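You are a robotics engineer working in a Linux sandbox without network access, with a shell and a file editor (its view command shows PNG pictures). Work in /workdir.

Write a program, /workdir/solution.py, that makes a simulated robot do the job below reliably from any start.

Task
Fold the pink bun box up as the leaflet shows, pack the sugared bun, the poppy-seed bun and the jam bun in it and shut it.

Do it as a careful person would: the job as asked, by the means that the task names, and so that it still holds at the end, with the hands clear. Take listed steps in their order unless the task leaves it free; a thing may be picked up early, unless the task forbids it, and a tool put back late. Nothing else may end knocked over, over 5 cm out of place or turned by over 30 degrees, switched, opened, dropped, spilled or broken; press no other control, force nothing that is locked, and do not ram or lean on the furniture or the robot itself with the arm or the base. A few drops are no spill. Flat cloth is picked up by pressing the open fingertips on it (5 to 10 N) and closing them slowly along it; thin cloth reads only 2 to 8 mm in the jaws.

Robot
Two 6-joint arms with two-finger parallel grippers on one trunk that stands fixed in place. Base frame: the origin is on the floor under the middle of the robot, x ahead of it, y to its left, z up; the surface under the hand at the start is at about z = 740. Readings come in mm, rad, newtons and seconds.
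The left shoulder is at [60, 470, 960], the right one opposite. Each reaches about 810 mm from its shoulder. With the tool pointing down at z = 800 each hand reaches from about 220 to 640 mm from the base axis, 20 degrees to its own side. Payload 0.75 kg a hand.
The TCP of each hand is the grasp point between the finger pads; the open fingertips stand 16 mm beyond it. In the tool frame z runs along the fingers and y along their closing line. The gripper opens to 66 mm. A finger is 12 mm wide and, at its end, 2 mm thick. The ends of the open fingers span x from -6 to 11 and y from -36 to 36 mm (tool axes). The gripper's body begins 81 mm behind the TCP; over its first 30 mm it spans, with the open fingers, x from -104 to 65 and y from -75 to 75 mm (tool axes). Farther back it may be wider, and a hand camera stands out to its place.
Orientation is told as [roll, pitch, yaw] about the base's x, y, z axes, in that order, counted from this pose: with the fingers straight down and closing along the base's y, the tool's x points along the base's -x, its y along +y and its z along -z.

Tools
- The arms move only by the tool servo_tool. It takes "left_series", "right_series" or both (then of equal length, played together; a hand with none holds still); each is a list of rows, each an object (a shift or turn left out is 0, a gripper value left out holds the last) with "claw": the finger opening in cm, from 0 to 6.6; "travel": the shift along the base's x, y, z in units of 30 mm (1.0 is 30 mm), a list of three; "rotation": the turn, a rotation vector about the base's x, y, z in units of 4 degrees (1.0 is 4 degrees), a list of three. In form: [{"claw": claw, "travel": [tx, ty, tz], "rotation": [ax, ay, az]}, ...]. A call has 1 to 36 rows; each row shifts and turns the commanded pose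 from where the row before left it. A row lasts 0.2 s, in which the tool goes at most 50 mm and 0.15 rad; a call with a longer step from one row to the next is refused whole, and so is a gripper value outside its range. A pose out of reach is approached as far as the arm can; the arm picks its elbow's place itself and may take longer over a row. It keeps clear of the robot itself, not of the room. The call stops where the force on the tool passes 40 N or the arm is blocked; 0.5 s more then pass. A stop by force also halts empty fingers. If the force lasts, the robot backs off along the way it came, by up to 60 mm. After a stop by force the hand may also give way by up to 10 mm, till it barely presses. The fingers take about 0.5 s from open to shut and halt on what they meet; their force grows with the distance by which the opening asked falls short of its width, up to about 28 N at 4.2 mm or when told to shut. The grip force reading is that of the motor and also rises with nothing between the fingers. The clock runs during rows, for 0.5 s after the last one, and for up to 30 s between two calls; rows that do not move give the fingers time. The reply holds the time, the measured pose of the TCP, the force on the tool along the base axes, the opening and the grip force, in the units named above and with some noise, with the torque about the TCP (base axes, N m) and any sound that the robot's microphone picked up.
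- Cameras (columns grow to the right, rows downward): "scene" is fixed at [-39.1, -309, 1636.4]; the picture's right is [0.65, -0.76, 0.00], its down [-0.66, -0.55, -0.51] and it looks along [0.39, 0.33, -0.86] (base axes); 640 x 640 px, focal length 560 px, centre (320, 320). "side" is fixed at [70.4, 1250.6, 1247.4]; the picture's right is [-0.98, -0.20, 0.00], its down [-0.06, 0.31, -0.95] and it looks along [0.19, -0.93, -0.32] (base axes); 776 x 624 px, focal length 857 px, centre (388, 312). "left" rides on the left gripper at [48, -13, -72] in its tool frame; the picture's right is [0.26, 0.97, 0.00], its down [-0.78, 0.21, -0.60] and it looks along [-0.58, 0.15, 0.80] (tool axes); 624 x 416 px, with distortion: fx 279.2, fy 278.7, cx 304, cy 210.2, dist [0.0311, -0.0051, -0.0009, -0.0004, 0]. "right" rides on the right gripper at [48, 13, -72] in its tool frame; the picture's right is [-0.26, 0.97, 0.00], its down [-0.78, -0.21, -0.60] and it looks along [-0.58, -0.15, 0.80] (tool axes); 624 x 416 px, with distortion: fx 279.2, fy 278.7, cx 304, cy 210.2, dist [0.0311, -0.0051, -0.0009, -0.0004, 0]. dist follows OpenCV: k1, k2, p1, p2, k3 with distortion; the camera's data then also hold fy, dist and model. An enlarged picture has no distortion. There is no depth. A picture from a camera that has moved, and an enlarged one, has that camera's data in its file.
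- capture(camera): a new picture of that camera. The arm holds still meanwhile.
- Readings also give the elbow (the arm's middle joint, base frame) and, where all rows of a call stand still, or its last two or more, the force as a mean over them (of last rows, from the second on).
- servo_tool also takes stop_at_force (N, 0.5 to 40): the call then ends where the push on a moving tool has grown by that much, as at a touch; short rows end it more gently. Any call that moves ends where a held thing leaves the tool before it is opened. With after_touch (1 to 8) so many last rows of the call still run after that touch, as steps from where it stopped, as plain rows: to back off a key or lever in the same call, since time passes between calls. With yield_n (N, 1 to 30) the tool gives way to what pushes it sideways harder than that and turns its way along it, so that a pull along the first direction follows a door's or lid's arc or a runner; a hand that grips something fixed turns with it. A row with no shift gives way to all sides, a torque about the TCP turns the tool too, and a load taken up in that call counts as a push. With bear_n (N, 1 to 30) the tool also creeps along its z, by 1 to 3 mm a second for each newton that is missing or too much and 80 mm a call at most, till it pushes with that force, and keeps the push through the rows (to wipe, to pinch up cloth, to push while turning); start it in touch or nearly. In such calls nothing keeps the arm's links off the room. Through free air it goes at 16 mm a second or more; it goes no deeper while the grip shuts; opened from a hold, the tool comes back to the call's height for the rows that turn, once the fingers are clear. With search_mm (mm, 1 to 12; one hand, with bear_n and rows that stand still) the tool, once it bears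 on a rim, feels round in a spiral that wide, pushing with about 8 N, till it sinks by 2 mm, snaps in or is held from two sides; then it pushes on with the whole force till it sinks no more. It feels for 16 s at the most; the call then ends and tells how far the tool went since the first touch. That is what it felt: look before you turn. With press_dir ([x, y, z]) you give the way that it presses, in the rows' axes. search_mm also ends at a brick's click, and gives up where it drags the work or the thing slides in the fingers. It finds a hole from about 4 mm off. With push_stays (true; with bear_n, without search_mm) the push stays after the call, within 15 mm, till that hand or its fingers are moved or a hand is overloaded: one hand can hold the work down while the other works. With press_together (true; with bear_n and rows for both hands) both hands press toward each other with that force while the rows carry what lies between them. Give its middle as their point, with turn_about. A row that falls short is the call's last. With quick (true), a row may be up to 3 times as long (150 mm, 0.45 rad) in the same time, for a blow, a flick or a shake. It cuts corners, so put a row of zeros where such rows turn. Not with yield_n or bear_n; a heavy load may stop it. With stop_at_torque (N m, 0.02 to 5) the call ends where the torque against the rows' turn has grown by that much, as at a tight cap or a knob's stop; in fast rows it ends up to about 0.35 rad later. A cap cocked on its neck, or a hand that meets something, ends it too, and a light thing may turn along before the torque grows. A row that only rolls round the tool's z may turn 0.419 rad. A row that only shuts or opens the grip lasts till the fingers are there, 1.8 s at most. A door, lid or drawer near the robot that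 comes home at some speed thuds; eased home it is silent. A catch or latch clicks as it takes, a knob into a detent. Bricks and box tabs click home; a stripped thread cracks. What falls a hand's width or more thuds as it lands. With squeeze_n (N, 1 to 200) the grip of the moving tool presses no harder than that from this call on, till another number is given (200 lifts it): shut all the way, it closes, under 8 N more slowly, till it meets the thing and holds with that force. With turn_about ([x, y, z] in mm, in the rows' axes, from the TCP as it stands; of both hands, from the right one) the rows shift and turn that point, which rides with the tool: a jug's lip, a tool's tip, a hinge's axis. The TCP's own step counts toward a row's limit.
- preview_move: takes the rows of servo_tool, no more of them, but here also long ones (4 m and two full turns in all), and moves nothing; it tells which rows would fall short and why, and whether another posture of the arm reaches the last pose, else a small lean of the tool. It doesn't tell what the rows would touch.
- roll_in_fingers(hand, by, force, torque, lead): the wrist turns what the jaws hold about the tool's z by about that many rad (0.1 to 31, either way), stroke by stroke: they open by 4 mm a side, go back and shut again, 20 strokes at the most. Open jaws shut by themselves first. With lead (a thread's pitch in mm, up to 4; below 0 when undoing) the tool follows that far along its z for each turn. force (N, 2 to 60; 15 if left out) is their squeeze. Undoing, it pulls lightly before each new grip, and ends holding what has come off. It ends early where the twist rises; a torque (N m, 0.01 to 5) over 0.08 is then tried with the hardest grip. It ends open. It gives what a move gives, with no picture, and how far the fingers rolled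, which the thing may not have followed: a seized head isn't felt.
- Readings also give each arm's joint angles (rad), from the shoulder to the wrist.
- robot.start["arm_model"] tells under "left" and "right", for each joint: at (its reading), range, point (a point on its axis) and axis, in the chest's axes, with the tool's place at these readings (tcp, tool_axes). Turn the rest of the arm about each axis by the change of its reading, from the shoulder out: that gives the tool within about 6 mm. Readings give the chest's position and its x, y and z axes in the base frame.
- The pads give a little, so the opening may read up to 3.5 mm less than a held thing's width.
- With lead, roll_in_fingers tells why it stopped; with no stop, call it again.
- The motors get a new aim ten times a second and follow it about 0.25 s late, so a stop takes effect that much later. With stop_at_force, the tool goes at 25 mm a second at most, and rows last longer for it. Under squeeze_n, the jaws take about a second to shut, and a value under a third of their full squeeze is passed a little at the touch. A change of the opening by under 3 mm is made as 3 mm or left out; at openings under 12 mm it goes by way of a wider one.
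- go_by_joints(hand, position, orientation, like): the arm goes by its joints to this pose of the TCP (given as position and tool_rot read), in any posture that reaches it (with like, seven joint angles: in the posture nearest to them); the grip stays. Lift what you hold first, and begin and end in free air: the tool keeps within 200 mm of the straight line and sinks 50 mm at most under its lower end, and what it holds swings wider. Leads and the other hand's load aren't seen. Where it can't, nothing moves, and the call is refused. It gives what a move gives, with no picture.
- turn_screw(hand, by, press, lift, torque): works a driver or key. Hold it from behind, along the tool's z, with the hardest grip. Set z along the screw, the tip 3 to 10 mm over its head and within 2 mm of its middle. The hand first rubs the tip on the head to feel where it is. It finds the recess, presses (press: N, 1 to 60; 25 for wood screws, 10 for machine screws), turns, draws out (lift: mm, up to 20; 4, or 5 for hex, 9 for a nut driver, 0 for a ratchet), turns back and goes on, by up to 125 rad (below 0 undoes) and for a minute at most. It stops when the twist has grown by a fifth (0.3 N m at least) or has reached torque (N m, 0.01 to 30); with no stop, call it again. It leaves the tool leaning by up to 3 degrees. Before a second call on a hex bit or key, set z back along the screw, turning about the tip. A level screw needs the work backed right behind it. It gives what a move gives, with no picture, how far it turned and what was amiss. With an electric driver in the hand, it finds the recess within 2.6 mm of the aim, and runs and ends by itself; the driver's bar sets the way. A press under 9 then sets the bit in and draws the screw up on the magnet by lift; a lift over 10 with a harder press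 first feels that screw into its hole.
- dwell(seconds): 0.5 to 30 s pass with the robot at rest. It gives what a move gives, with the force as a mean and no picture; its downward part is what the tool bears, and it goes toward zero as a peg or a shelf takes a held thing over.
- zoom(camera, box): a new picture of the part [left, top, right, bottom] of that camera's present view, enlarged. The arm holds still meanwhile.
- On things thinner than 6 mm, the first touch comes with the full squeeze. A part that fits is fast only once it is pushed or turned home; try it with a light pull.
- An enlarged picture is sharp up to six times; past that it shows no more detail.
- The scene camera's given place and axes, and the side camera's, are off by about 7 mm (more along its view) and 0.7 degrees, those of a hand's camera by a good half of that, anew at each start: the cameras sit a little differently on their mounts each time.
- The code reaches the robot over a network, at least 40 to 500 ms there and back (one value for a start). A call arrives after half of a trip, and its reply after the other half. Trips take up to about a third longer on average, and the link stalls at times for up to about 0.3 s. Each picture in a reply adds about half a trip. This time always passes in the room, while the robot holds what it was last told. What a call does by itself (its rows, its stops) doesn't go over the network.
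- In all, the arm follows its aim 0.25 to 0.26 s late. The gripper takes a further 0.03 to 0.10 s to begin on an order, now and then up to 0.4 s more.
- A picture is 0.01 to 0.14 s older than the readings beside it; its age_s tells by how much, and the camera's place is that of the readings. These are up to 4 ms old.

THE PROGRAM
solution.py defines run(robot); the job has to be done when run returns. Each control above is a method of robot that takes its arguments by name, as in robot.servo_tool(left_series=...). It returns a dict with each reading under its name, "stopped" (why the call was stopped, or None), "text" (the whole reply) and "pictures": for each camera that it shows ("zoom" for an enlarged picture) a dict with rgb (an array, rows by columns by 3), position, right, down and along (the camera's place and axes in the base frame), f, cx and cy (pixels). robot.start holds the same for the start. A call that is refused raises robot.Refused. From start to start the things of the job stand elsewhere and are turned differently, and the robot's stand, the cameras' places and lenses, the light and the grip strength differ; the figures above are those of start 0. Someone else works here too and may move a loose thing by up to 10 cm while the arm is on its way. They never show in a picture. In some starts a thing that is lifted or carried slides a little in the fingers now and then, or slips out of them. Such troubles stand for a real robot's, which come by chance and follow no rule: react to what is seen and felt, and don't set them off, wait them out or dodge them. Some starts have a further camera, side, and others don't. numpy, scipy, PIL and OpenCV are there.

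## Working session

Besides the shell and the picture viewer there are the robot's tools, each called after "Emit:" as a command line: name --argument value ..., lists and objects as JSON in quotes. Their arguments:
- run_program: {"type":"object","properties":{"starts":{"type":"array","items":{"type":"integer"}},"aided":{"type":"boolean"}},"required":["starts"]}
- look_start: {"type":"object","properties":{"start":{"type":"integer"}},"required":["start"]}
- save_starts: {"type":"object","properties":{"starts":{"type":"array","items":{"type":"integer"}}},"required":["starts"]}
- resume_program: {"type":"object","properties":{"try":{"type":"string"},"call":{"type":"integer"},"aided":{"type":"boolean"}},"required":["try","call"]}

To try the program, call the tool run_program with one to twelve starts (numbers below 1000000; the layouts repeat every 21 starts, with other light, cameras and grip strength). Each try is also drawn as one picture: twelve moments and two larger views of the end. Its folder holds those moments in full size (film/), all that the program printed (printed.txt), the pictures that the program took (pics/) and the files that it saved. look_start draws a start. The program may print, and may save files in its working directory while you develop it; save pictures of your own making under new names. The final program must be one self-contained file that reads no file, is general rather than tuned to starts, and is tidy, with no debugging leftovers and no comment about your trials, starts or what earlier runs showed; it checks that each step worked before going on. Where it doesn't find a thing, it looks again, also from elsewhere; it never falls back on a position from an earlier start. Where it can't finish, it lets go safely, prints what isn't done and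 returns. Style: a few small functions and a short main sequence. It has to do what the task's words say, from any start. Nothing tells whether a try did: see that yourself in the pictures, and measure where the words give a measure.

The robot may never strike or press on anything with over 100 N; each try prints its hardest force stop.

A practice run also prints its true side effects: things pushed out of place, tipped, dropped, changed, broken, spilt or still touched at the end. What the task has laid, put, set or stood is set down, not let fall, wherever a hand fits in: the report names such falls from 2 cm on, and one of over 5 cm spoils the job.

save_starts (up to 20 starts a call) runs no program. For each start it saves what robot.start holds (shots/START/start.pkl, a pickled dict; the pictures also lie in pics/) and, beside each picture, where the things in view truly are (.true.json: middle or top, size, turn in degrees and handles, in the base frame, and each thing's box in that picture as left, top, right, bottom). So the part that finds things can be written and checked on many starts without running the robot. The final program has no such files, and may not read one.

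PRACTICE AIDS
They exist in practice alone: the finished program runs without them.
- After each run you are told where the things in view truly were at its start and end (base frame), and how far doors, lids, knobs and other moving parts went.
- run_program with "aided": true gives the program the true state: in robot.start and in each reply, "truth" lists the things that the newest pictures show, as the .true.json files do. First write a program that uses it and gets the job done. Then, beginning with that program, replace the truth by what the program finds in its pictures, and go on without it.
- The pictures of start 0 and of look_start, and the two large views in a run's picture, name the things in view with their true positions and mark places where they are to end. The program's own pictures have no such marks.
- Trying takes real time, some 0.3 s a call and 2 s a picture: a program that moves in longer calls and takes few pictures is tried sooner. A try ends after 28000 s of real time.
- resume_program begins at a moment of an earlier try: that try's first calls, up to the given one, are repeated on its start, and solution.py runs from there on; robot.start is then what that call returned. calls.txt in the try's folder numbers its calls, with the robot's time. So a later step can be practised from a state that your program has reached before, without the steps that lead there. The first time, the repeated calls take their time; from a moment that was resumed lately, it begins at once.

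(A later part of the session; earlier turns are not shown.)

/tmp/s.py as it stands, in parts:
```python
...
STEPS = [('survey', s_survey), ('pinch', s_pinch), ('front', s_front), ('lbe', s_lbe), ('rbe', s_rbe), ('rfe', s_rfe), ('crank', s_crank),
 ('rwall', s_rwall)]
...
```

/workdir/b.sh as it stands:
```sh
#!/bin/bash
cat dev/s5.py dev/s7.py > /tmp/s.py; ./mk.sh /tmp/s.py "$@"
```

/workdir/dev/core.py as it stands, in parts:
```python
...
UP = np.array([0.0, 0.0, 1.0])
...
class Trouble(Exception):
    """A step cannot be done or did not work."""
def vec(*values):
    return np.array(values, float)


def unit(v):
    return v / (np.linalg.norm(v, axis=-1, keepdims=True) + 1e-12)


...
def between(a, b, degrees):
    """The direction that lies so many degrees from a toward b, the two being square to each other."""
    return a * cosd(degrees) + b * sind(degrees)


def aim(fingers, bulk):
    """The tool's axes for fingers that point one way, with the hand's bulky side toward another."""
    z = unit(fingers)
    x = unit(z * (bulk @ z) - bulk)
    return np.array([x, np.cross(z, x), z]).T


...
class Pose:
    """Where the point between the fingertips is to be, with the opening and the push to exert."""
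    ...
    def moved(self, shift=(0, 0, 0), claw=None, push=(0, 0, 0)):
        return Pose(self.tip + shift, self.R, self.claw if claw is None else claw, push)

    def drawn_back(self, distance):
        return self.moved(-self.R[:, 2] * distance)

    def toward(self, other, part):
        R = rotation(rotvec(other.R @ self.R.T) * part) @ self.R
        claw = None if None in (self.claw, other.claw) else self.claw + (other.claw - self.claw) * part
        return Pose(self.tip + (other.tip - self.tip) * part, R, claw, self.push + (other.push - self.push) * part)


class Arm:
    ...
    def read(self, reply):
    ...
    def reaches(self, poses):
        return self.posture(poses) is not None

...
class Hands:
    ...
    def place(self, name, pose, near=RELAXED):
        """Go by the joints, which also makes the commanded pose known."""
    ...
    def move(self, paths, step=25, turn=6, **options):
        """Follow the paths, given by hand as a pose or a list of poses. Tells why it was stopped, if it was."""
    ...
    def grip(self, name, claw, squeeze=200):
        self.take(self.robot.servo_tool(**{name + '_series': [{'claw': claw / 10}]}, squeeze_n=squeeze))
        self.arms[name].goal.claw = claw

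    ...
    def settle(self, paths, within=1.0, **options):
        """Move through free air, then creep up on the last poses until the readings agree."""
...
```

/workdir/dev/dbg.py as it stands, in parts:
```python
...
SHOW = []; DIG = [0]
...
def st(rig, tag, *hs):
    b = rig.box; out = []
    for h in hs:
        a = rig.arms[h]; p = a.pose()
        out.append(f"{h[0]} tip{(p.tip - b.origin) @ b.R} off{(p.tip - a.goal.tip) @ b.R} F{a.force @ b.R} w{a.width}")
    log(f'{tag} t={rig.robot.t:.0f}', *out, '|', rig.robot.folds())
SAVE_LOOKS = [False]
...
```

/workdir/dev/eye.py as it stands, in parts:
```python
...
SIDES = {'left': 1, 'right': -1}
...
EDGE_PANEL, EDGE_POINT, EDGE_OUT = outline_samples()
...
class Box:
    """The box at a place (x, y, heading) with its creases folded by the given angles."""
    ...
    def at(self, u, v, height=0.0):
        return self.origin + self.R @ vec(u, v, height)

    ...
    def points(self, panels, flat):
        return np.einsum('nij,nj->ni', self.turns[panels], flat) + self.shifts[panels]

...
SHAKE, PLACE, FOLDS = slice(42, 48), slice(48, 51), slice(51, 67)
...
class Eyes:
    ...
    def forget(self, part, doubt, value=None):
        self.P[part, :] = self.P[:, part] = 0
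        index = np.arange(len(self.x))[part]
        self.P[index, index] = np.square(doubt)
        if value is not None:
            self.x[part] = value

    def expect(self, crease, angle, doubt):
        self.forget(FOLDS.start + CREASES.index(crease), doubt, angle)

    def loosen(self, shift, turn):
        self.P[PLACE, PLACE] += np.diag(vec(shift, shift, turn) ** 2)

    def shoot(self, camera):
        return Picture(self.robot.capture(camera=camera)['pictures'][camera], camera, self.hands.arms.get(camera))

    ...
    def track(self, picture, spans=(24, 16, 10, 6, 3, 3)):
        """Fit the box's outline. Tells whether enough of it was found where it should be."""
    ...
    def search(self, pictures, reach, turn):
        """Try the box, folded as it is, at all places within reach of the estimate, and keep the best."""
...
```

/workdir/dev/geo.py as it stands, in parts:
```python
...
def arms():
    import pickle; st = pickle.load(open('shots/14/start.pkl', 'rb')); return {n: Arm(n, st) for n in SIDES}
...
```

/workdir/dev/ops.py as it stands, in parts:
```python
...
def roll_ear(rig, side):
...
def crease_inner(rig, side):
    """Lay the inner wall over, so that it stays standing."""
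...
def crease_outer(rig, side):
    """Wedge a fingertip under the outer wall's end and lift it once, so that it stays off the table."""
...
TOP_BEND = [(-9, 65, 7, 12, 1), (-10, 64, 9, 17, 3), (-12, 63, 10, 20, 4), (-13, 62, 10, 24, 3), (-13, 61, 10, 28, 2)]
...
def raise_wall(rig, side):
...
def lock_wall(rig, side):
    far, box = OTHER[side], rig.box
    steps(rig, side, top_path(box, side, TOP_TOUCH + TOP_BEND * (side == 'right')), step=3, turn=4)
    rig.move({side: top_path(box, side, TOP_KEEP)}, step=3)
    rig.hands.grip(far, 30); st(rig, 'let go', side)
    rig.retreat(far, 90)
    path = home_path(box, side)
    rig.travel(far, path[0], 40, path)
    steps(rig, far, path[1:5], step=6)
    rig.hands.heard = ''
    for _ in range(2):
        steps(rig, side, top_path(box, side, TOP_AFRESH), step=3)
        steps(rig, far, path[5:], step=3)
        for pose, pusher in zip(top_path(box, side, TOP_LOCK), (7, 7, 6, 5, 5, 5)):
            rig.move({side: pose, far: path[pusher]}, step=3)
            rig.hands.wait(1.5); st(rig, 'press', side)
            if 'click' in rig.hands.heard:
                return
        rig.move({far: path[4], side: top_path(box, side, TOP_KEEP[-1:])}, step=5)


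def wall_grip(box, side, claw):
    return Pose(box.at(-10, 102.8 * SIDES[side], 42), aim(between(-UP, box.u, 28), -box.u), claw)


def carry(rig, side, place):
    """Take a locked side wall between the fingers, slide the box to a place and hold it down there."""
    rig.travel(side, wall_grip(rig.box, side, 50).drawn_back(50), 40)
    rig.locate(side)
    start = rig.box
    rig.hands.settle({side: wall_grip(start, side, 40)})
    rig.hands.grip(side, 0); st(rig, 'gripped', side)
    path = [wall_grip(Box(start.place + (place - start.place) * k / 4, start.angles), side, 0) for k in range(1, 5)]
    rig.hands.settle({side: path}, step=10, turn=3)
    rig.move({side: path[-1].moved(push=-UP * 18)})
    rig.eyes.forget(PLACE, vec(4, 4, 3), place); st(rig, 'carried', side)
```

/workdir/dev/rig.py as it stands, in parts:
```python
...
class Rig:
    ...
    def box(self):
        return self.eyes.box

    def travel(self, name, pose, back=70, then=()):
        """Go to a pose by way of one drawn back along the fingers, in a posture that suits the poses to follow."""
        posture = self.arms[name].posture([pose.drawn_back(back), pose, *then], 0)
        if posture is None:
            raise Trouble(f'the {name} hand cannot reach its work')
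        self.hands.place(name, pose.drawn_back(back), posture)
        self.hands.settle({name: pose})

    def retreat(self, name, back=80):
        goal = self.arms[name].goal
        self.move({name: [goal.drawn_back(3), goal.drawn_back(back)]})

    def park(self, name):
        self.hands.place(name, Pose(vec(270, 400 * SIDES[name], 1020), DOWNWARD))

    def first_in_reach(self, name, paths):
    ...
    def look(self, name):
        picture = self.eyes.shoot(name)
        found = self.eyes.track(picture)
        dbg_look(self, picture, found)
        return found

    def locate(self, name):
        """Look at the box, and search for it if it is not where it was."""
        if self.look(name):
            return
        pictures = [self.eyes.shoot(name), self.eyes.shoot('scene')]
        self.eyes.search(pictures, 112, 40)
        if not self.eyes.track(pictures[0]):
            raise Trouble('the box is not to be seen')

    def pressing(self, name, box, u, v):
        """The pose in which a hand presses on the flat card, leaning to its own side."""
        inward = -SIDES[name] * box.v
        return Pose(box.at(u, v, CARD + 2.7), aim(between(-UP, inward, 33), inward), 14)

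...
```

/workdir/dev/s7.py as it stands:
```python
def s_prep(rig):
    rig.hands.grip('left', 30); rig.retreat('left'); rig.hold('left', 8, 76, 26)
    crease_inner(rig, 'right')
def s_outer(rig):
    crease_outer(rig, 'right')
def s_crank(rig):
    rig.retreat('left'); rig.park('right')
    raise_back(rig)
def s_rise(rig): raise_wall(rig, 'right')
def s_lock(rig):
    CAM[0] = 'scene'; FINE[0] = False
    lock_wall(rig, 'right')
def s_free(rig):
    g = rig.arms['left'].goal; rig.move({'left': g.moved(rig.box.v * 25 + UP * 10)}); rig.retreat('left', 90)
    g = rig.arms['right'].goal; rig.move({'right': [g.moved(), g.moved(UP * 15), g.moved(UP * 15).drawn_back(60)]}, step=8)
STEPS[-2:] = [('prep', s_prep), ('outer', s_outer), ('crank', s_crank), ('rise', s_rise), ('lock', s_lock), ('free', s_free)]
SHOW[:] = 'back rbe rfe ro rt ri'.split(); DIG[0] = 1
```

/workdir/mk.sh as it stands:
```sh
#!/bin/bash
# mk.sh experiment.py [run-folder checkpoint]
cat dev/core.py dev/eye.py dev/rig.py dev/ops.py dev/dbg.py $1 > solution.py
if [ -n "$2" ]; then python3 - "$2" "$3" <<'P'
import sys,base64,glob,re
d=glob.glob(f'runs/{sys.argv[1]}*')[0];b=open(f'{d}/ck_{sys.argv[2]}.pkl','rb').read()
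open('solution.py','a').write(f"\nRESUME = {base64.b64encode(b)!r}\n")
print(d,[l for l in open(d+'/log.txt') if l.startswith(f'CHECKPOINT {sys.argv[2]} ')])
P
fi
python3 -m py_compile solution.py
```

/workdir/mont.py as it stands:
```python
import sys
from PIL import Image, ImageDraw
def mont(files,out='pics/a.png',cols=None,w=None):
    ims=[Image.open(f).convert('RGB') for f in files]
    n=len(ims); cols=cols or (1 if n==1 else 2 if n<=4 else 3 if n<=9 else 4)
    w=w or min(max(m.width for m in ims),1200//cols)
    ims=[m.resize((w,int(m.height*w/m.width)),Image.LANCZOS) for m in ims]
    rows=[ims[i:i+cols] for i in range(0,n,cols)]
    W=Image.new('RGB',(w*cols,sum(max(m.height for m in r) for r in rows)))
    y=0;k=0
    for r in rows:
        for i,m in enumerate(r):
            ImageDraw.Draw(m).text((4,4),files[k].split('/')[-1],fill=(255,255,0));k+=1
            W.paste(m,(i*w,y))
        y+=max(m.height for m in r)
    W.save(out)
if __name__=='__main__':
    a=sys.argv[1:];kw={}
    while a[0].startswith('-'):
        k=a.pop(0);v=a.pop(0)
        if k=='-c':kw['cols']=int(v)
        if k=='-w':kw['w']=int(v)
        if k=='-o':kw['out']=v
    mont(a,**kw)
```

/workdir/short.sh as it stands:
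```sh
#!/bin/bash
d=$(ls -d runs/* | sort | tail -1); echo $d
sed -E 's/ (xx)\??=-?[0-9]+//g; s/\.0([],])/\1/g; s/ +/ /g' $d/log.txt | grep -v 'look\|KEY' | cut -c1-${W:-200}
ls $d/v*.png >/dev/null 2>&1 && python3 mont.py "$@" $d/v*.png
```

```bash
cd /workdir; python3 - <<'E'
s=open('dev/ops.py').read()
s=s[:s.index("def wall_grip")]+'''def wall_grip(box, side, claw):
    return Pose(box.at(-12, 102.8 * SIDES[side], 42), aim(between(-UP, box.u, 15), -box.u), claw)


def take_wall(rig, name, side, push=0):
    """Take a locked side wall between the fingers."""
    rig.travel(name, wall_grip(rig.box, side, 50).drawn_back(50), 30)
    rig.locate(name)
    pose = wall_grip(rig.box, side, 40)
    rig.hands.settle({name: pose})
    rig.hands.grip(name, 0)
    rig.move({name: pose.moved(claw=0, push=-UP * push)}); st(rig, 'gripped', name)


def leave_wall(rig, name):
    rig.move({name: rig.arms[name].goal.moved()})
    rig.hands.grip(name, 40)
    rig.retreat(name, 70)


def carry(rig, place):
    """Slide the box to a place by its right wall."""
    take_wall(rig, 'left', 'right')
    start = rig.box
    path = [wall_grip(Box(start.place + (place - start.place) * k / 4, start.angles), 'right', 0) for k in range(1, 5)]
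    rig.hands.settle({'left': path}, step=10, turn=3)
    rig.eyes.forget(PLACE, vec(4, 4, 3), place); st(rig, 'carried', 'left')
    leave_wall(rig, 'left')
    rig.locate('left')
'''
open('dev/ops.py','w').write(s)
s=open('dev/s7.py').read()
s+='''
def s_carry(rig):
    SAVE_LOOKS[0] = 1; SHOW[:] = 'back front lbe lfe lo lt li'.split(); DIG[0] = 0
    for k, a in (('back', 85), ('right outer', 89.6), ('right top', 91), ('right inner', 89), ('right back ear', 89.5), ('right front ear', 89.5)): rig.eyes.expect(k, a, 0.5)
    rig.eyes.loosen(5, 3)
    rig.park('right')
    carry(rig, vec(350, 55, 0)); rig.park('left')
    take_wall(rig, 'right', 'right', 18)
def s_lfe(rig):
    SAVE_LOOKS[0] = 1; SHOW[:] = 'back front lbe lfe lo lt li'.split(); DIG[0] = 0
    roll_ear(rig, 'left')
def s_linner(rig):
    SAVE_LOOKS[0] = 1; SHOW[:] = 'back front lbe lfe lo lt li'.split(); DIG[0] = 0
    crease_inner(rig, 'left'); crease_outer(rig, 'left')
def s_lrise(rig):
    SAVE_LOOKS[0] = 1; SHOW[:] = 'back front lbe lfe lo lt li'.split(); DIG[0] = 0
    raise_wall(rig, 'left')
def s_llock(rig):
    SAVE_LOOKS[0] = 1; SHOW[:] = 'back front lbe lfe lo lt li'.split(); DIG[0] = 1
    lock_wall(rig, 'left')
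STEPS += [('carry', s_carry), ('lfe', s_lfe), ('linner', s_linner), ('lrise', s_lrise), ('llock', s_llock)]
'''
open('dev/s7.py','w').write(s)
s=open('dev/ops.py').read()
s=s.replace("TOP_TOUCH + TOP_BEND * (side == 'right')","TOP_TOUCH + TOP_BEND").replace("""    rig.hands.grip(far, 30); st(rig, 'let go', side)
    rig.retreat(far, 90)""","""    rig.hands.grip(far, 34); st(rig, 'let go', side)
    rig.retreat(far, 90)""")
open('dev/ops.py','w').write(s)
E
./b.sh 071 free
```

```text
runs/071_start10 ['CHECKPOINT free 341\n']
```

Emit:
resume_program --try "071_start10" --call 341 --aided true

```text
start 10: the program ran to its end; ended at 596 s after 12 calls; force stops 0; side effects: none; picture: runs/072_start10/film.png
truly, at the start (base frame, mm): pink bun box middle [320.0, 189.0, 741.0], turned -112.0 degrees; sugared bun middle [425.0, -267.0, 762.0], turned -126.0 degrees; pink bun box inside top [324.0, 188.0, 742.0], turned -112.0 degrees; poppy-seed bun middle [357.0, -216.0, 762.0], turned -57.0 degrees; jam bun middle [289.0, -165.0, 762.0], turned 14.0 degrees; bun platter middle [357.0, -216.0, 745.0], turned 54.0 degrees; pink bun box right inner wall middle [244.0, 1.0, 741.0], turned to 0.0 degrees (shut 90.0, open 0.0); pink bun box right outer wall middle [269.0, 62.0, 741.0], turned to -0.0 degrees (shut 90.0, open 0.0); pink bun box right front ear middle [196.0, 102.0, 741.0], turned to -0.0 degrees (shut 90.0, open 0.0); pink bun box right wall top middle [256.0, 31.0, 741.0], turned to 0.0 degrees (shut 90.0, open 0.0); pink bun box right back ear middle [349.0, 40.0, 741.0], turned to 0.0 degrees (shut 90.0, open 0.0); pink bun box front wall middle [242.0, 221.0, 741.0], turned to 0.0 degrees (shut 90.0, open 0.0); pink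 bun box right lid wing middle [432.0, 14.0, 741.0], turned to 0.0 degrees (shut 90.0, open 0.0); pink bun box back wall middle [399.0, 157.0, 741.0], turned to -0.0 degrees (shut 90.0, open 0.0); pink bun box lid middle [476.0, 126.0, 741.0], turned to -0.0 degrees (shut 90.0, open 0.0); pink bun box left front ear middle [291.0, 338.0, 741.0], turned to -0.0 degrees (shut 90.0, open 0.0)
truly, at the end (base frame, mm): pink bun box middle [391.0, 178.0, 741.0], turned -86.0 degrees; sugared bun middle [425.0, -267.0, 762.0], turned -126.0 degrees; pink bun box inside top [395.0, 178.0, 742.0], turned -86.0 degrees; poppy-seed bun middle [357.0, -216.0, 762.0], turned -57.0 degrees; jam bun middle [289.0, -165.0, 762.0], turned 14.0 degrees; pink bun box right wall top middle [398.0, 74.0, 803.0], turned to 95.4 degrees (shut 90.0, open 0.0); pink bun box right front ear middle [367.0, 72.0, 771.0], turned to 89.5 degrees (shut 90.0, open 0.0); pink bun box right inner wall middle [398.0, 77.0, 772.0], turned to 84.2 degrees (shut 90.0, open 0.0); pink bun box right outer wall middle [398.0, 72.0, 772.0], turned to 89.6 degrees (shut 90.0, open 0.0); pink bun box front wall middle [336.0, 174.0, 772.0], turned to 88.3 degrees (shut 90.0, open 0.0); pink bun box right back ear middle [430.0, 77.0, 772.0], turned to 89.5 degrees (shut 90.0, open 0.0); pink bun box right lid wing middle [462.0, 62.0, 856.0], turned to 0.2 degrees (shut 90.0, open 0.0); pink bun box lid middle [454.0, 182.0, 855.0], turned to -0.5 degrees (shut 90.0, open 0.0); pink bun box back wall middle [447.0, 182.0, 772.0], turned to 85.3 degrees (shut 90.0, open 0.0); pink bun box tuck flap middle [461.0, 183.0, 935.0], turned to -0.0 degrees (shut 90.0, open 0.0); pink bun box left front ear middle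 [322.0, 299.0, 770.0], turned to -13.6 degrees (shut 90.0, open 0.0)
truly, parts that move: pink bun box right inner wall turns from 90 (shut) to 0 (open) degrees: 0 at the start, 0 to 117.7 on the way, 84.2 at the end; pink bun box right outer wall turns from 90 (shut) to 0 (open) degrees: -0 at the start, -0 to 90.4 on the way, 89.6 at the end; pink bun box right front ear turns from 90 (shut) to 0 (open) degrees: -0 at the start, -0 to 90 on the way, 89.5 at the end; pink bun box right wall top turns from 90 (shut) to 0 (open) degrees: 0 at the start, 0 to 96.1 on the way, 95.4 at the end; pink bun box right back ear turns from 90 (shut) to 0 (open) degrees: 0 at the start, 0 to 96.7 on the way, 89.5 at the end; pink bun box front wall turns from 90 (shut) to 0 (open) degrees: 0 at the start, 0 to 88.3 on the way, 88.3 at the end; pink bun box right lid wing turns from 90 (shut) to 0 (open) degrees: 0 at the start, 0 to 0.3 on the way, 0.2 at the end; pink bun box back wall turns from 90 (shut) to 0 (open) degrees: -0 at the start, -0 to 85.3 on the way, 85.3 at the end
```

```bash
cd /workdir; sed -i "s/grep -v 'look\\\\|KEY'/grep -v \"\${X:-look}\\\\|KEY\"/" short.sh; X=zzz W=220 ./short.sh
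```

```text
runs/072_start10
== carry
 look left False 1 / 35 [362. 191. -6.] front=90 back=85 lbe=90 lfe=-13 li=17 rbe=90 rfe=90 ro=90 rt=91 ri=89
Traceback (most recent call last):
 File "solution.py", line 1169, in stages
 log('==', n); f(rig); checkpoint(rig, n)
 ~^^^^^
 File "solution.py", line 1244, in s_carry
 carry(rig, vec(350, 55, 0)); rig.park('left')
 ~~~~~^^^^^^^^^^^^^^^^^^^^^^
 File "solution.py", line 1053, in carry
 take_wall(rig, 'left', 'right')
 ~~~~~~~~~^^^^^^^^^^^^^^^^^^^^^^
 File "solution.py", line 1038, in take_wall
 rig.locate(name)
 ~~~~~~~~~~^^^^^^
 File "solution.py", line 678, in locate
 raise Trouble('the box is not to be seen')
<run_path>.Trouble: the box is not to be seen
```

```bash
cd /workdir; ls runs/072*/ runs/072*/pics runs/072*/film; tail -14 runs/072*/calls.txt | cut -c1-200
```

```text
runs/072_start10/:
calls.txt
film
film.png
log.txt
pics
printed.txt
solution.py
v01_look.png
v02_fail.png

runs/072_start10/film:
00_524s.png
01_524s.png
02_552s.png
03_552s.png
04_552s.png
05_581s.png
06_581s.png
07_595s.png
08_595s.png
09_595s.png
10_596s.png
11_596s.png

runs/072_start10/pics:
402_left.json
402_left.png
403_left.json
403_left.png
404_scene.json
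404_scene.png
405_side.json
405_side.png
406_zoom.json
406_zoom.png
340 580.2 s capture
341 581.4 s dwell
342 585.0 s go_by_joints
343 587.6 s go_by_joints
344 589.3 s servo_tool
345 590.5 s servo_tool
346 591.8 s servo_tool
347 593.1 s servo_tool
348 594.3 s servo_tool
349 594.5 s capture
350 595.0 s capture
351 595.2 s capture
352 595.7 s capture
353 595.9 s zoom
```

View /workdir/pics/a.png

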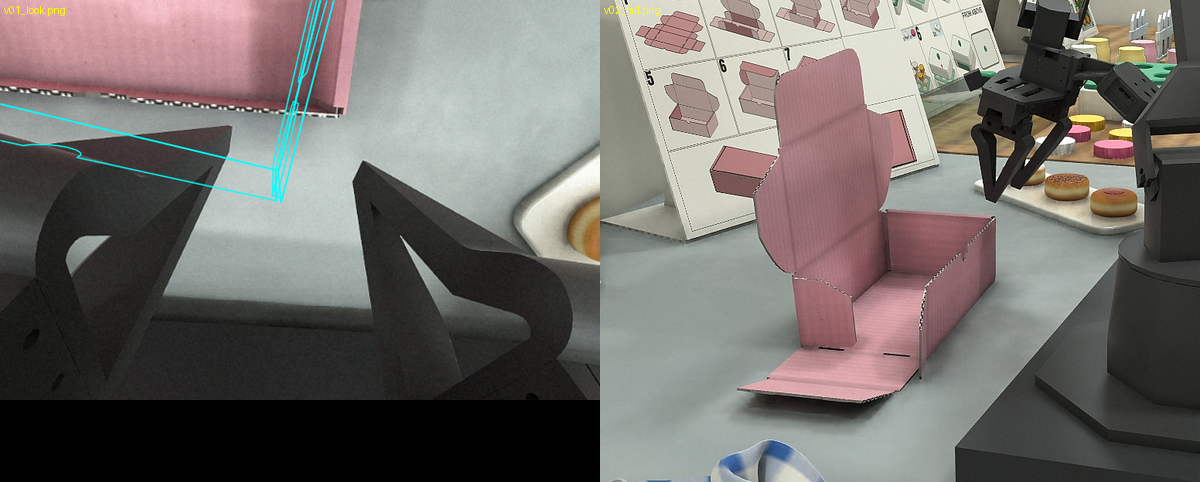

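```bash
cd /workdir; python3 - <<'E'
s=open('dev/rig.py').read()
i=s.index("    def travel(");j=s.index("    def retreat(")
s=s[:i]+'''    def above(self, pose):
        """The pose raised clear of the box's highest edge."""
        top = self.box.points(EDGE_PANEL, EDGE_POINT)[:, 2].max()
        return pose.moved(UP * max(0, top + 30 - pose.tip[2]))

    def travel(self, name, pose, back=70, then=()):
        """Go to a pose from above and along the fingers, in a posture that suits the poses to follow."""
        way = [self.above(pose.drawn_back(back)), pose.drawn_back(back), pose]
        posture = self.arms[name].posture([*way, *then], 0)
        if posture is None:
            raise Trouble(f'the {name} hand cannot reach its work')
        self.move({name: self.above(self.arms[name].goal)}, step=40)
        self.hands.place(name, way[0], posture)
        self.hands.settle({name: way}, step=30)

'''+s[j:]
s=s.replace('''    def park(self, name):
''','''    def park(self, name):
        self.move({name: self.above(self.arms[name].goal)}, step=40)
''')
i=s.index("    def locate(");j=s.index("    def pressing(")
s=s[:i]+'''    def locate(self, name):
        """Look at the box from a hand and from afar, and search for it if it is not where it was."""
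        if self.look(name) or self.look('scene'):
            return
        pictures = [self.eyes.shoot('scene'), self.eyes.shoot(name)]
        self.eyes.search(pictures, 112, 40)
        if not any([self.eyes.track(picture) for picture in pictures]):
            raise Trouble('the box is not to be seen')

'''+s[j:]
open('dev/rig.py','w').write(s)
E
python3 - <<'E'
import pickle,numpy as np
np.set_printoptions(precision=0,suppress=True)
for n in range(20):
    s=pickle.load(open(f'/workdir/shots/{n}/start.pkl','rb'));c=s['pictures']['scene']
    def px(p):
        d=np.array(p)-c['position'];z=d@c['along'];return np.array([c['cx']+c['f']*(d@c['right'])/z,c['cy']+c['f']*(d@c['down'])/z])
    import json,glob
    T=json.load(open(glob.glob(f'/workdir/shots/{n}/pics/*scene.true.json')[0]));T=T if isinstance(T,list) else T['things']
    pl=[t for t in T if 'platter' in t['name']]
    print(n,np.array(c['position']),round(c['f']),px([350,55,770]),'side' in s['pictures'],[(t['centre'][:2],t['yaw']) for t in pl])
E
./b.sh 071 free
```

```text
0 [ -39. -309. 1636.] 560 [305. 314.] True [([381.0, -192.0], -83.0)]
1 [ 102. -528. 1632.] 550 [230. 311.] True [([469.0, -197.0], -98.0)]
2 [ 635.  579. 1540.] 641 [362. 387.] True [([478.0, -330.0], -157.0)]
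3 [ 124.  802. 1489.] 688 [373. 304.] True []
4 [ 249.  551. 1573.] 678 [312. 413.] True [([499.0, -262.0], 60.0)]
5 [-258. -408. 1407.] 561 [305. 367.] True [([426.0, -260.0], -172.0)]
6 [ 128.  805. 1663.] 879 [330. 426.] True [([520.0, -292.0], 151.0)]
7 [ 277. -769. 1373.] 571 [268. 345.] True [([482.0, -203.0], -107.0)]
8 [ 171. -377. 1614.] 528 [327. 364.] True [([419.0, -153.0], 101.0)]
9 [ 133. -491. 1647.] 550 [268. 325.] True [([490.0, -243.0], 88.0)]
10 [ 428.  814. 1364.] 637 [304. 337.] True [([357.0, -216.0], 54.0)]
11 [  42. -669. 1708.] 636 [281. 263.] True []
12 [ 113. -836. 1358.] 715 [189. 318.] True [([498.0, -365.0], -128.0)]
13 [  66. -759. 1372.] 658 [164. 360.] True [([515.0, -193.0], 7.0)]
14 [ 366.  617. 1531.] 596 [387. 377.] True [([554.0, -263.0], -159.0)]
15 [ 403. -808. 1362.] 470 [313. 316.] True [([365.0, -217.0], 118.0)]
16 [   6. -702. 1856.] 756 [296. 327.] True [([483.0, -213.0], -23.0)]
17 [  86. -408. 1634.] 542 [304. 341.] True []
18 [ 276. -739. 1504.] 634 [192. 292.] True []
19 [ 171.  601. 1607.] 543 [364. 372.] True []
runs/071_start10 ['CHECKPOINT free 341\n']
```

Emit:
resume_program --try "071_start10" --call 341 --aided true

```text
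start 10: the program ran to its end; ended at 615 s after 21 calls; force stops 0; side effects: none; picture: runs/073_start10/film.png
truly, at the start (base frame, mm): pink bun box middle [320.0, 189.0, 741.0], turned -112.0 degrees; sugared bun middle [425.0, -267.0, 762.0], turned -126.0 degrees; pink bun box inside top [324.0, 188.0, 742.0], turned -112.0 degrees; poppy-seed bun middle [357.0, -216.0, 762.0], turned -57.0 degrees; jam bun middle [289.0, -165.0, 762.0], turned 14.0 degrees; bun platter middle [357.0, -216.0, 745.0], turned 54.0 degrees; pink bun box right inner wall middle [244.0, 1.0, 741.0], turned to 0.0 degrees (shut 90.0, open 0.0); pink bun box right outer wall middle [269.0, 62.0, 741.0], turned to -0.0 degrees (shut 90.0, open 0.0); pink bun box right front ear middle [196.0, 102.0, 741.0], turned to -0.0 degrees (shut 90.0, open 0.0); pink bun box right wall top middle [256.0, 31.0, 741.0], turned to 0.0 degrees (shut 90.0, open 0.0); pink bun box right back ear middle [349.0, 40.0, 741.0], turned to 0.0 degrees (shut 90.0, open 0.0); pink bun box front wall middle [242.0, 221.0, 741.0], turned to 0.0 degrees (shut 90.0, open 0.0); pink bun box right lid wing middle [432.0, 14.0, 741.0], turned to 0.0 degrees (shut 90.0, open 0.0); pink bun box back wall middle [399.0, 157.0, 741.0], turned to -0.0 degrees (shut 90.0, open 0.0); pink bun box lid middle [476.0, 126.0, 741.0], turned to -0.0 degrees (shut 90.0, open 0.0); pink bun box left front ear middle [291.0, 338.0, 741.0], turned to -0.0 degrees (shut 90.0, open 0.0)
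truly, at the end (base frame, mm): pink bun box middle [349.0, 55.0, 741.0], turned -90.0 degrees; sugared bun middle [425.0, -267.0, 762.0], turned -126.0 degrees; pink bun box inside top [353.0, 55.0, 742.0], turned -90.0 degrees; poppy-seed bun middle [357.0, -216.0, 762.0], turned -57.0 degrees; jam bun middle [289.0, -165.0, 762.0], turned 14.0 degrees; pink bun box right wall top middle [349.0, -49.0, 803.0], turned to 95.4 degrees (shut 90.0, open 0.0); pink bun box right front ear middle [318.0, -49.0, 771.0], turned to 89.5 degrees (shut 90.0, open 0.0); pink bun box right outer wall middle [349.0, -51.0, 772.0], turned to 89.6 degrees (shut 90.0, open 0.0); pink bun box right inner wall middle [349.0, -47.0, 772.0], turned to 85.0 degrees (shut 90.0, open 0.0); pink bun box right lid wing middle [412.0, -66.0, 856.0], turned to 0.2 degrees (shut 90.0, open 0.0); pink bun box right back ear middle [381.0, -49.0, 772.0], turned to 89.5 degrees (shut 90.0, open 0.0); pink bun box front wall middle [294.0, 55.0, 772.0], turned to 88.3 degrees (shut 90.0, open 0.0); pink bun box lid middle [412.0, 55.0, 855.0], turned to -0.6 degrees (shut 90.0, open 0.0); pink bun box tuck flap middle [420.0, 55.0, 935.0], turned to -0.0 degrees (shut 90.0, open 0.0); pink bun box back wall middle [405.0, 55.0, 772.0], turned to 85.3 degrees (shut 90.0, open 0.0); bun platter middle [357.0, -216.0, 745.0], turned 54.0 degrees
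truly, parts that move: pink bun box right inner wall turns from 90 (shut) to 0 (open) degrees: 0 at the start, 0 to 85 on the way, 85 at the end; pink bun box right outer wall turns from 90 (shut) to 0 (open) degrees: -0 at the start, -0 to 90 on the way, 89.6 at the end; pink bun box right front ear turns from 90 (shut) to 0 (open) degrees: -0 at the start, -0 to 89.5 on the way, 89.5 at the end; pink bun box right wall top turns from 90 (shut) to 0 (open) degrees: 0 at the start, 0 to 95.5 on the way, 95.4 at the end; pink bun box right back ear turns from 90 (shut) to 0 (open) degrees: 0 at the start, 0 to 89.5 on the way, 89.5 at the end; pink bun box front wall turns from 90 (shut) to 0 (open) degrees: 0 at the start, 0 to 88.3 on the way, 88.3 at the end; pink bun box right lid wing turns from 90 (shut) to 0 (open) degrees: 0 at the start, 0 to 0.2 on the way, 0.2 at the end; pink bun box back wall turns from 90 (shut) to 0 (open) degrees: -0 at the start, -0 to 85.3 on the way, 85.3 at the end
```

```bash
cd /workdir; X=zzz W=220 ./short.sh
```

```text
runs/073_start10
== carry
 look left True 31 / 32 [362.3 190.6 -5.4] front=90 back=85 lbe=90 lfe=-13 li=17 rbe=90 rfe=90 ro=90 rt=91 ri=89
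gripped t=605 l tip[ -11.4 -103.7 42.3] off[ 0.6 -0.9 0.3] F[ 2.6 -3.2 0.3] w5.6 | [362, 190, 741] -5 t0 front=88 back=85 lbe=88 lfe?=-14 li?=16
carried t=610 l tip[ -11.9 -102.3 42.3] off[0.1 0.5 0.3] F[-1.5 5.3 -0.5] w5.6 | [348, 56, 741] 0 t0 front=88 back=85 lbe?=88 lfe?=-14 li?=16
 look left True 40 / 45 [350.1 53.9 0.3] front=90 back=85 lbe=90 lfe=-13 li=17 rbe=90 rfe=90 ro=90 rt=91 ri=89
lution.py", line 663, in park
 self.move({name: self.above(self.arms[name].goal)}, step=40)
 ~~~~~~~~~^^^^^^^^^^^^^^^^^^^^^^^^^^^^^^^^^^^^^^^^^^^^^^^^^^^
 File "solution.py", line 260, in move
 aims = {name: self.arms[name].rows(poses) for name, poses in self.sample(paths, step, turn).items()}
 ~~~~~~~~~~~~~~~~~~~~^^^^^^^
 File "solution.py", line 201, in rows
 ahead = self.joints_for(pose, q)
 File "solution.py", line 170, in joints_for
 q = self.inverse(tcp - shift, turn.T @ pose.R, near)
 File "solution.py", line 126, in inverse
 raise Trouble(f'a pose is out of the {self.name} arm\'s reach')
<run_path>.Trouble: a pose is out of the left arm's reach
```

```bash
cd /workdir; python3 - <<'E'
s=open('dev/rig.py').read()
i=s.index("    def above(");j=s.index("    def travel(")
s=s[:i]+'''    def above(self, name, pose):
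        """The pose raised clear of the box's highest edge, and drawn in as far as the arm needs it."""
        arm, top = self.arms[name], self.box.points(EDGE_PANEL, EDGE_POINT)[:, 2].max()
        inward = unit((arm.shoulder - pose.tip) * [1, 1, 0])
        raised = [pose.moved(UP * max(0, top + 30 - pose.tip[2]) + inward * far) for far in range(0, 200, 20)]
        return next((option for option in raised if arm.reaches([option, pose.toward(option, 0.2)])), pose)

'''+s[j:]
s=s.replace("self.above(pose","self.above(name, pose").replace("self.above(self.arms","self.above(name, self.arms")
open('dev/rig.py','w').write(s)
E
./b.sh 071 free
```

```text
runs/071_start10 ['CHECKPOINT free 341\n']
```

Emit:
resume_program --try "071_start10" --call 341 --aided true

```text
start 10: the program ran to its end; ended at 776 s after 114 calls; force stops 0; side effects: bb box left side is still touched; bb box left roll is still touched; bb box left inner is still touched; picture: runs/074_start10/film.png
truly, at the start (base frame, mm): pink bun box middle [320.0, 189.0, 741.0], turned -112.0 degrees; sugared bun middle [425.0, -267.0, 762.0], turned -126.0 degrees; pink bun box inside top [324.0, 188.0, 742.0], turned -112.0 degrees; poppy-seed bun middle [357.0, -216.0, 762.0], turned -57.0 degrees; jam bun middle [289.0, -165.0, 762.0], turned 14.0 degrees; bun platter middle [357.0, -216.0, 745.0], turned 54.0 degrees; pink bun box right inner wall middle [244.0, 1.0, 741.0], turned to 0.0 degrees (shut 90.0, open 0.0); pink bun box right outer wall middle [269.0, 62.0, 741.0], turned to -0.0 degrees (shut 90.0, open 0.0); pink bun box right front ear middle [196.0, 102.0, 741.0], turned to -0.0 degrees (shut 90.0, open 0.0); pink bun box right wall top middle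 [256.0, 31.0, 741.0], turned to 0.0 degrees (shut 90.0, open 0.0); pink bun box right back ear middle [349.0, 40.0, 741.0], turned to 0.0 degrees (shut 90.0, open 0.0); pink bun box front wall middle [242.0, 221.0, 741.0], turned to 0.0 degrees (shut 90.0, open 0.0); pink bun box right lid wing middle [432.0, 14.0, 741.0], turned to 0.0 degrees (shut 90.0, open 0.0); pink bun box back wall middle [399.0, 157.0, 741.0], turned to -0.0 degrees (shut 90.0, open 0.0); pink bun box lid middle [476.0, 126.0, 741.0], turned to -0.0 degrees (shut 90.0, open 0.0); pink bun box left front ear middle [291.0, 338.0, 741.0], turned to -0.0 degrees (shut 90.0, open 0.0)
truly, at the end (base frame, mm): pink bun box middle [350.0, 55.0, 741.0], turned -90.0 degrees; sugared bun middle [425.0, -267.0, 762.0], turned -126.0 degrees; poppy-seed bun middle [357.0, -216.0, 762.0], turned -57.0 degrees; jam bun middle [289.0, -165.0, 762.0], turned 14.0 degrees; pink bun box left wall top middle [350.0, 158.0, 803.0], turned to 87.3 degrees (shut 90.0, open 0.0); pink bun box left inner wall middle [350.0, 156.0, 773.0], turned to 93.1 degrees (shut 90.0, open 0.0); pink bun box left outer wall middle [350.0, 161.0, 772.0], turned to 90.4 degrees (shut 90.0, open 0.0); pink bun box left back ear middle [381.0, 158.0, 771.0], turned to 90.0 degrees (shut 90.0, open 0.0); pink bun box left lid wing middle [409.0, 176.0, 856.0], turned to 0.3 degrees (shut 90.0, open 0.0); pink bun box front wall middle [297.0, 56.0, 772.0], turned to 90.9 degrees (shut 90.0, open 0.0); pink bun box back wall middle [404.0, 55.0, 772.0], turned to 87.8 degrees (shut 90.0, open 0.0); pink bun box lid middle [408.0, 55.0, 855.0], turned to -0.5 degrees (shut 90.0, open 0.0); pink bun box right inner wall middle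 [349.0, -46.0, 772.0], turned to 85.0 degrees (shut 90.0, open 0.0); pink bun box tuck flap middle [412.0, 55.0, 936.0], turned to -0.0 degrees (shut 90.0, open 0.0); pink bun box right outer wall middle [349.0, -51.0, 772.0], turned to 89.6 degrees (shut 90.0, open 0.0); pink bun box right back ear middle [380.0, -49.0, 771.0], turned to 89.7 degrees (shut 90.0, open 0.0)
truly, parts that move: pink bun box right inner wall turns from 90 (shut) to 0 (open) degrees: 0 at the start, 0 to 85.2 on the way, 85 at the end; pink bun box right outer wall turns from 90 (shut) to 0 (open) degrees: -0 at the start, -0 to 90.4 on the way, 89.6 at the end; pink bun box right front ear turns from 90 (shut) to 0 (open) degrees: -0 at the start, -0 to 90 on the way, 89.5 at the end; pink bun box right wall top turns from 90 (shut) to 0 (open) degrees: 0 at the start, 0 to 95.6 on the way, 95.1 at the end; pink bun box right back ear turns from 90 (shut) to 0 (open) degrees: 0 at the start, 0 to 90 on the way, 89.7 at the end; pink bun box front wall turns from 90 (shut) to 0 (open) degrees: 0 at the start, 0 to 91.2 on the way, 90.9 at the end; pink bun box right lid wing turns from 90 (shut) to 0 (open) degrees: 0 at the start, 0 to 0.2 on the way, 0.2 at the end; pink bun box back wall turns from 90 (shut) to 0 (open) degrees: -0 at the start, -0 to 87.8 on the way, 87.8 at the end
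```

```bash
cd /workdir; X=zzz W=220 ./short.sh | sed -E 's/ rbe=.*ri=[0-9]+//'
```

```text
runs/074_start10
== carry
 look left True 31 / 37 [362.5 190.6 -5.6] front=90 back=85 lbe=90 lfe=-13 li=17
gripped t=606 l tip[ -12.5 -103.1 41.7] off[-0.5 -0.3 -0.3] F[ 0.7 -0.7 -0.9] w5.6 | [361, 191, 741] -6 t0 front=88 back=85 lbe=88 lfe?=-14 li?=16
carried t=613 l tip[ -12.2 -103.7 41.9] off[-0.2 -0.9 -0.1] F[ 2. -7.1 -0.4] w5.6 | [348, 54, 741] 0 t0 front=88 back=85 lbe?=88 lfe?=-14 li?=16
 look left True 42 / 46 [349.4 54.1 0.2] front=90 back=85 lbe=90 lfe=-13 li=17
 look right True 60 / 75 [349.2 55.3 0.2] front=90 back=85 lbe=90 lfe=-13 li=17
gripped t=636 r tip[ -13. -104. 41.8] off[-1. -1.2 -0.2] F[-0.5 -1. 11.2] w5.6 | [346, 54, 741] 0 t0 front=88 back=85 lbe?=88 lfe?=-14 li?=16
CHEAT right top 95.3 91
TRUE [346, 54, 741] 0 t0 front=88 back=85 lbe?=88 lfe?=-14 li?=16
CHECKPOINT carry 377
== lfe
 look left True 50 / 69 [348.1 54.9 0.5] front=90 back=85 lbe=90 lfe=-13 li=17
0
path t=657 l tip[-48.8 77.1 28.3] off[ 2.7 2. -0.6] F[-0.2 1.3 -0.6] w8.6 | [348, 53, 741] -1 t0 front=91 back?=85 lbe=88 lfe=171 li?=16
 look left True 87 / 119 [349.5 52.8 -0.3] front=91 back=85 lbe=90 lfe=92 li=17
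done t=659 l tip[-30.6 78.9 89.5] off[3.5 2.1 0.6] F[ 1.6 -3. -1.3] w66.0 | [348, 53, 741] -1 t0 front=91 back?=85 lbe=88 lfe=89 li?=16
TRUE [348, 53, 741] -1 t0 front=91 back?=85 lbe=88 lfe=89 li?=16
CHECKPOINT lfe 394
== linner
 look left True 54 / 57 [348.8 53. -0.2] front=91 back=85 lbe=91 lfe=94 li=17
path t=681 l tip[ 8.6 136.6 7.7] off[ 2.6 -0.1 0.7] F[ 2.3 -1.6 0.4] w0.0 | [348, 53, 741] -1 t0 front?=91 back?=86 lbe=88 lfe=89 lt=22 li=156
path t=700 l tip[ 5.5 157.9 22.1] off[-0.5 2.2 0.4] F[-2.2 2.5 5.4] w65.4 | [348, 53, 741] 0 t0 front?=91 back?=86 lbe=88 lfe=89 lt=9 li=92
path t=702 l tip[ 1.3 145.6 22.2] off[-4.7 -0.1 0.6] F[-2.5 6.4 4.8] w66.0 | [347, 52, 741] 0 t0 front?=91 back?=86 lbe=88 lfe=89 lt=9 li=92
path t=705 l tip[ 3.2 144.2 33.7] off[-2.8 -0. -1.6] F[ 3. 4.5 -0.6] w66.0 | [348, 51, 741] -1 t0 front?=91 back?=86 lbe=88 lfe=89 lo=10 lt=9 li=92
path t=709 l tip[ 4. 94.4 85.9] off[-2. 0.3 1.9] F[-2.5 4.8 7.7] w65.2 | [348, 51, 741] -1 t0 front?=91 back?=86 lbe=88 lfe=89 lo=76 lt=9 li=92
 look left True 107 / 115 [349. 52.4 -0.1] front=91 back=86 lbe=90 lfe=94 lo=39 lt=9 li=92
outer t=715 l tip[ 5.7 158.5 131.4] off[-0.4 1.1 -1.2] F[ 0.2 0.4 -1.3] w66.0 | [348, 51, 741] -1 t0 front=91 back=86 lbe?=88 lfe?=89 lo?=76 lt=9 li=92
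TRUE [348, 51, 741] -1 t0 front=91 back=86 lbe?=88 lfe?=89 lo?=76 lt=9 li=92
CHECKPOINT linner 421
== lrise
 look left True 76 / 85 [348.9 52.2 -0.1] front=91 back=86 lbe=90 lfe=94 lo=39 lt=9 li=92
path t=739 l tip[-12.4 103. 59.4] off[-1.1 1.8 -1.4] F[-0.9 1.9 -1.2] w66.0 | [348, 52, 741] -1 t0 front?=91 back?=86 lbe=89 lfe=89 lo=88 lt=9 li=93
CHEAT left front ear 89.4 94
CHEAT left outer 88.4 39
TRUE [348, 52, 741] -1 t0 front?=91 back?=86 lbe=89 lfe=89 lo=88 lt=9 li=93
CHECKPOINT lrise 436
== llock
path t=744 l tip[ -9.1 103.5 49.6] off[-0.8 0.3 -0.3] F[ 0.6 1.2 29.3] w66.0 | [348, 52, 741] 0 t0 front?=91.1 back?=85.6 lbe=91.5 lfe=90.8 lo=90.5 lt=74.8 li=100.1
let go t=747 l tip[ -9.3 102. 50.5] off[-2. 1.5 -2.4] F[0.2 0.8 5.6] w66.0 | [348, 52, 741] 0 t0 front?=91.1 back?=85.6 lbe=89.4 lfe=89.4 lo=88.3 lt=66.6 li=85.4
path t=766 r tip[ 3.7 85. 23.5] off[0.7 1.3 3.5] F[-3.6 -5.2 0.1] w0.0 | [348, 52, 741] 0 t0 front=91.0 back=85.8 lbe=89.4 lfe=89.5 lo=88.9 lt=65.0 li=95.5
path t=768 l tip[-10.9 100.5 51.2] off[-3.8 -0.4 -1.7] F[-1.1 0.8 5.2] w66.0 | [346, 51, 741] -2 t0 front=91.0 back=85.8 lbe=89.4 lfe=89.5 lo=89.0 lt=61.7 li=100.3
path t=771 r tip[ 3.5 102. 14.5] off[0.5 0.3 2.5] F[ 0.7 -5. -0.4] w0.0 | [347, 54, 741] -2 t0 front=91.0 back=85.8 lbe=89.9 lfe=89.9 lo=90.4 lt=68.6 li=111.5
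 TEXT 774.6 heard: click, click
press t=775 l tip[ -8.7 103.4 48.9] off[-1.3 1.3 -3. ] F[ 1.7 3.4 10.4] w66.0 | [350, 55, 741] 0 t0 front=90.9 back=87.6 lbe=90.0 lfe=90.0 lo=90.4 lt=87.3 li=93.1
CHEAT left top 87.3 9
TRUE [350, 55, 741] 0 t0 front=90.9 back=87.6 lbe=90.0 lfe=90.0 lo=90.4 lt=87.3 li=93.1
CHECKPOINT llock 455
```

```bash
cd /workdir
python3 - <<'E'
import cv2,numpy as np
ims=[cv2.resize(cv2.imread(__import__('glob').glob(f'/workdir/shots/{n}/pics/*scene.png')[0]),(480,480),interpolation=cv2.INTER_AREA) for n in (3,7,11,13,15,18)]
cv2.imwrite('/workdir/pics/a.png',np.vstack([np.hstack(ims[:3]),np.hstack(ims[3:])]))
E
```

```text
(no output)
```

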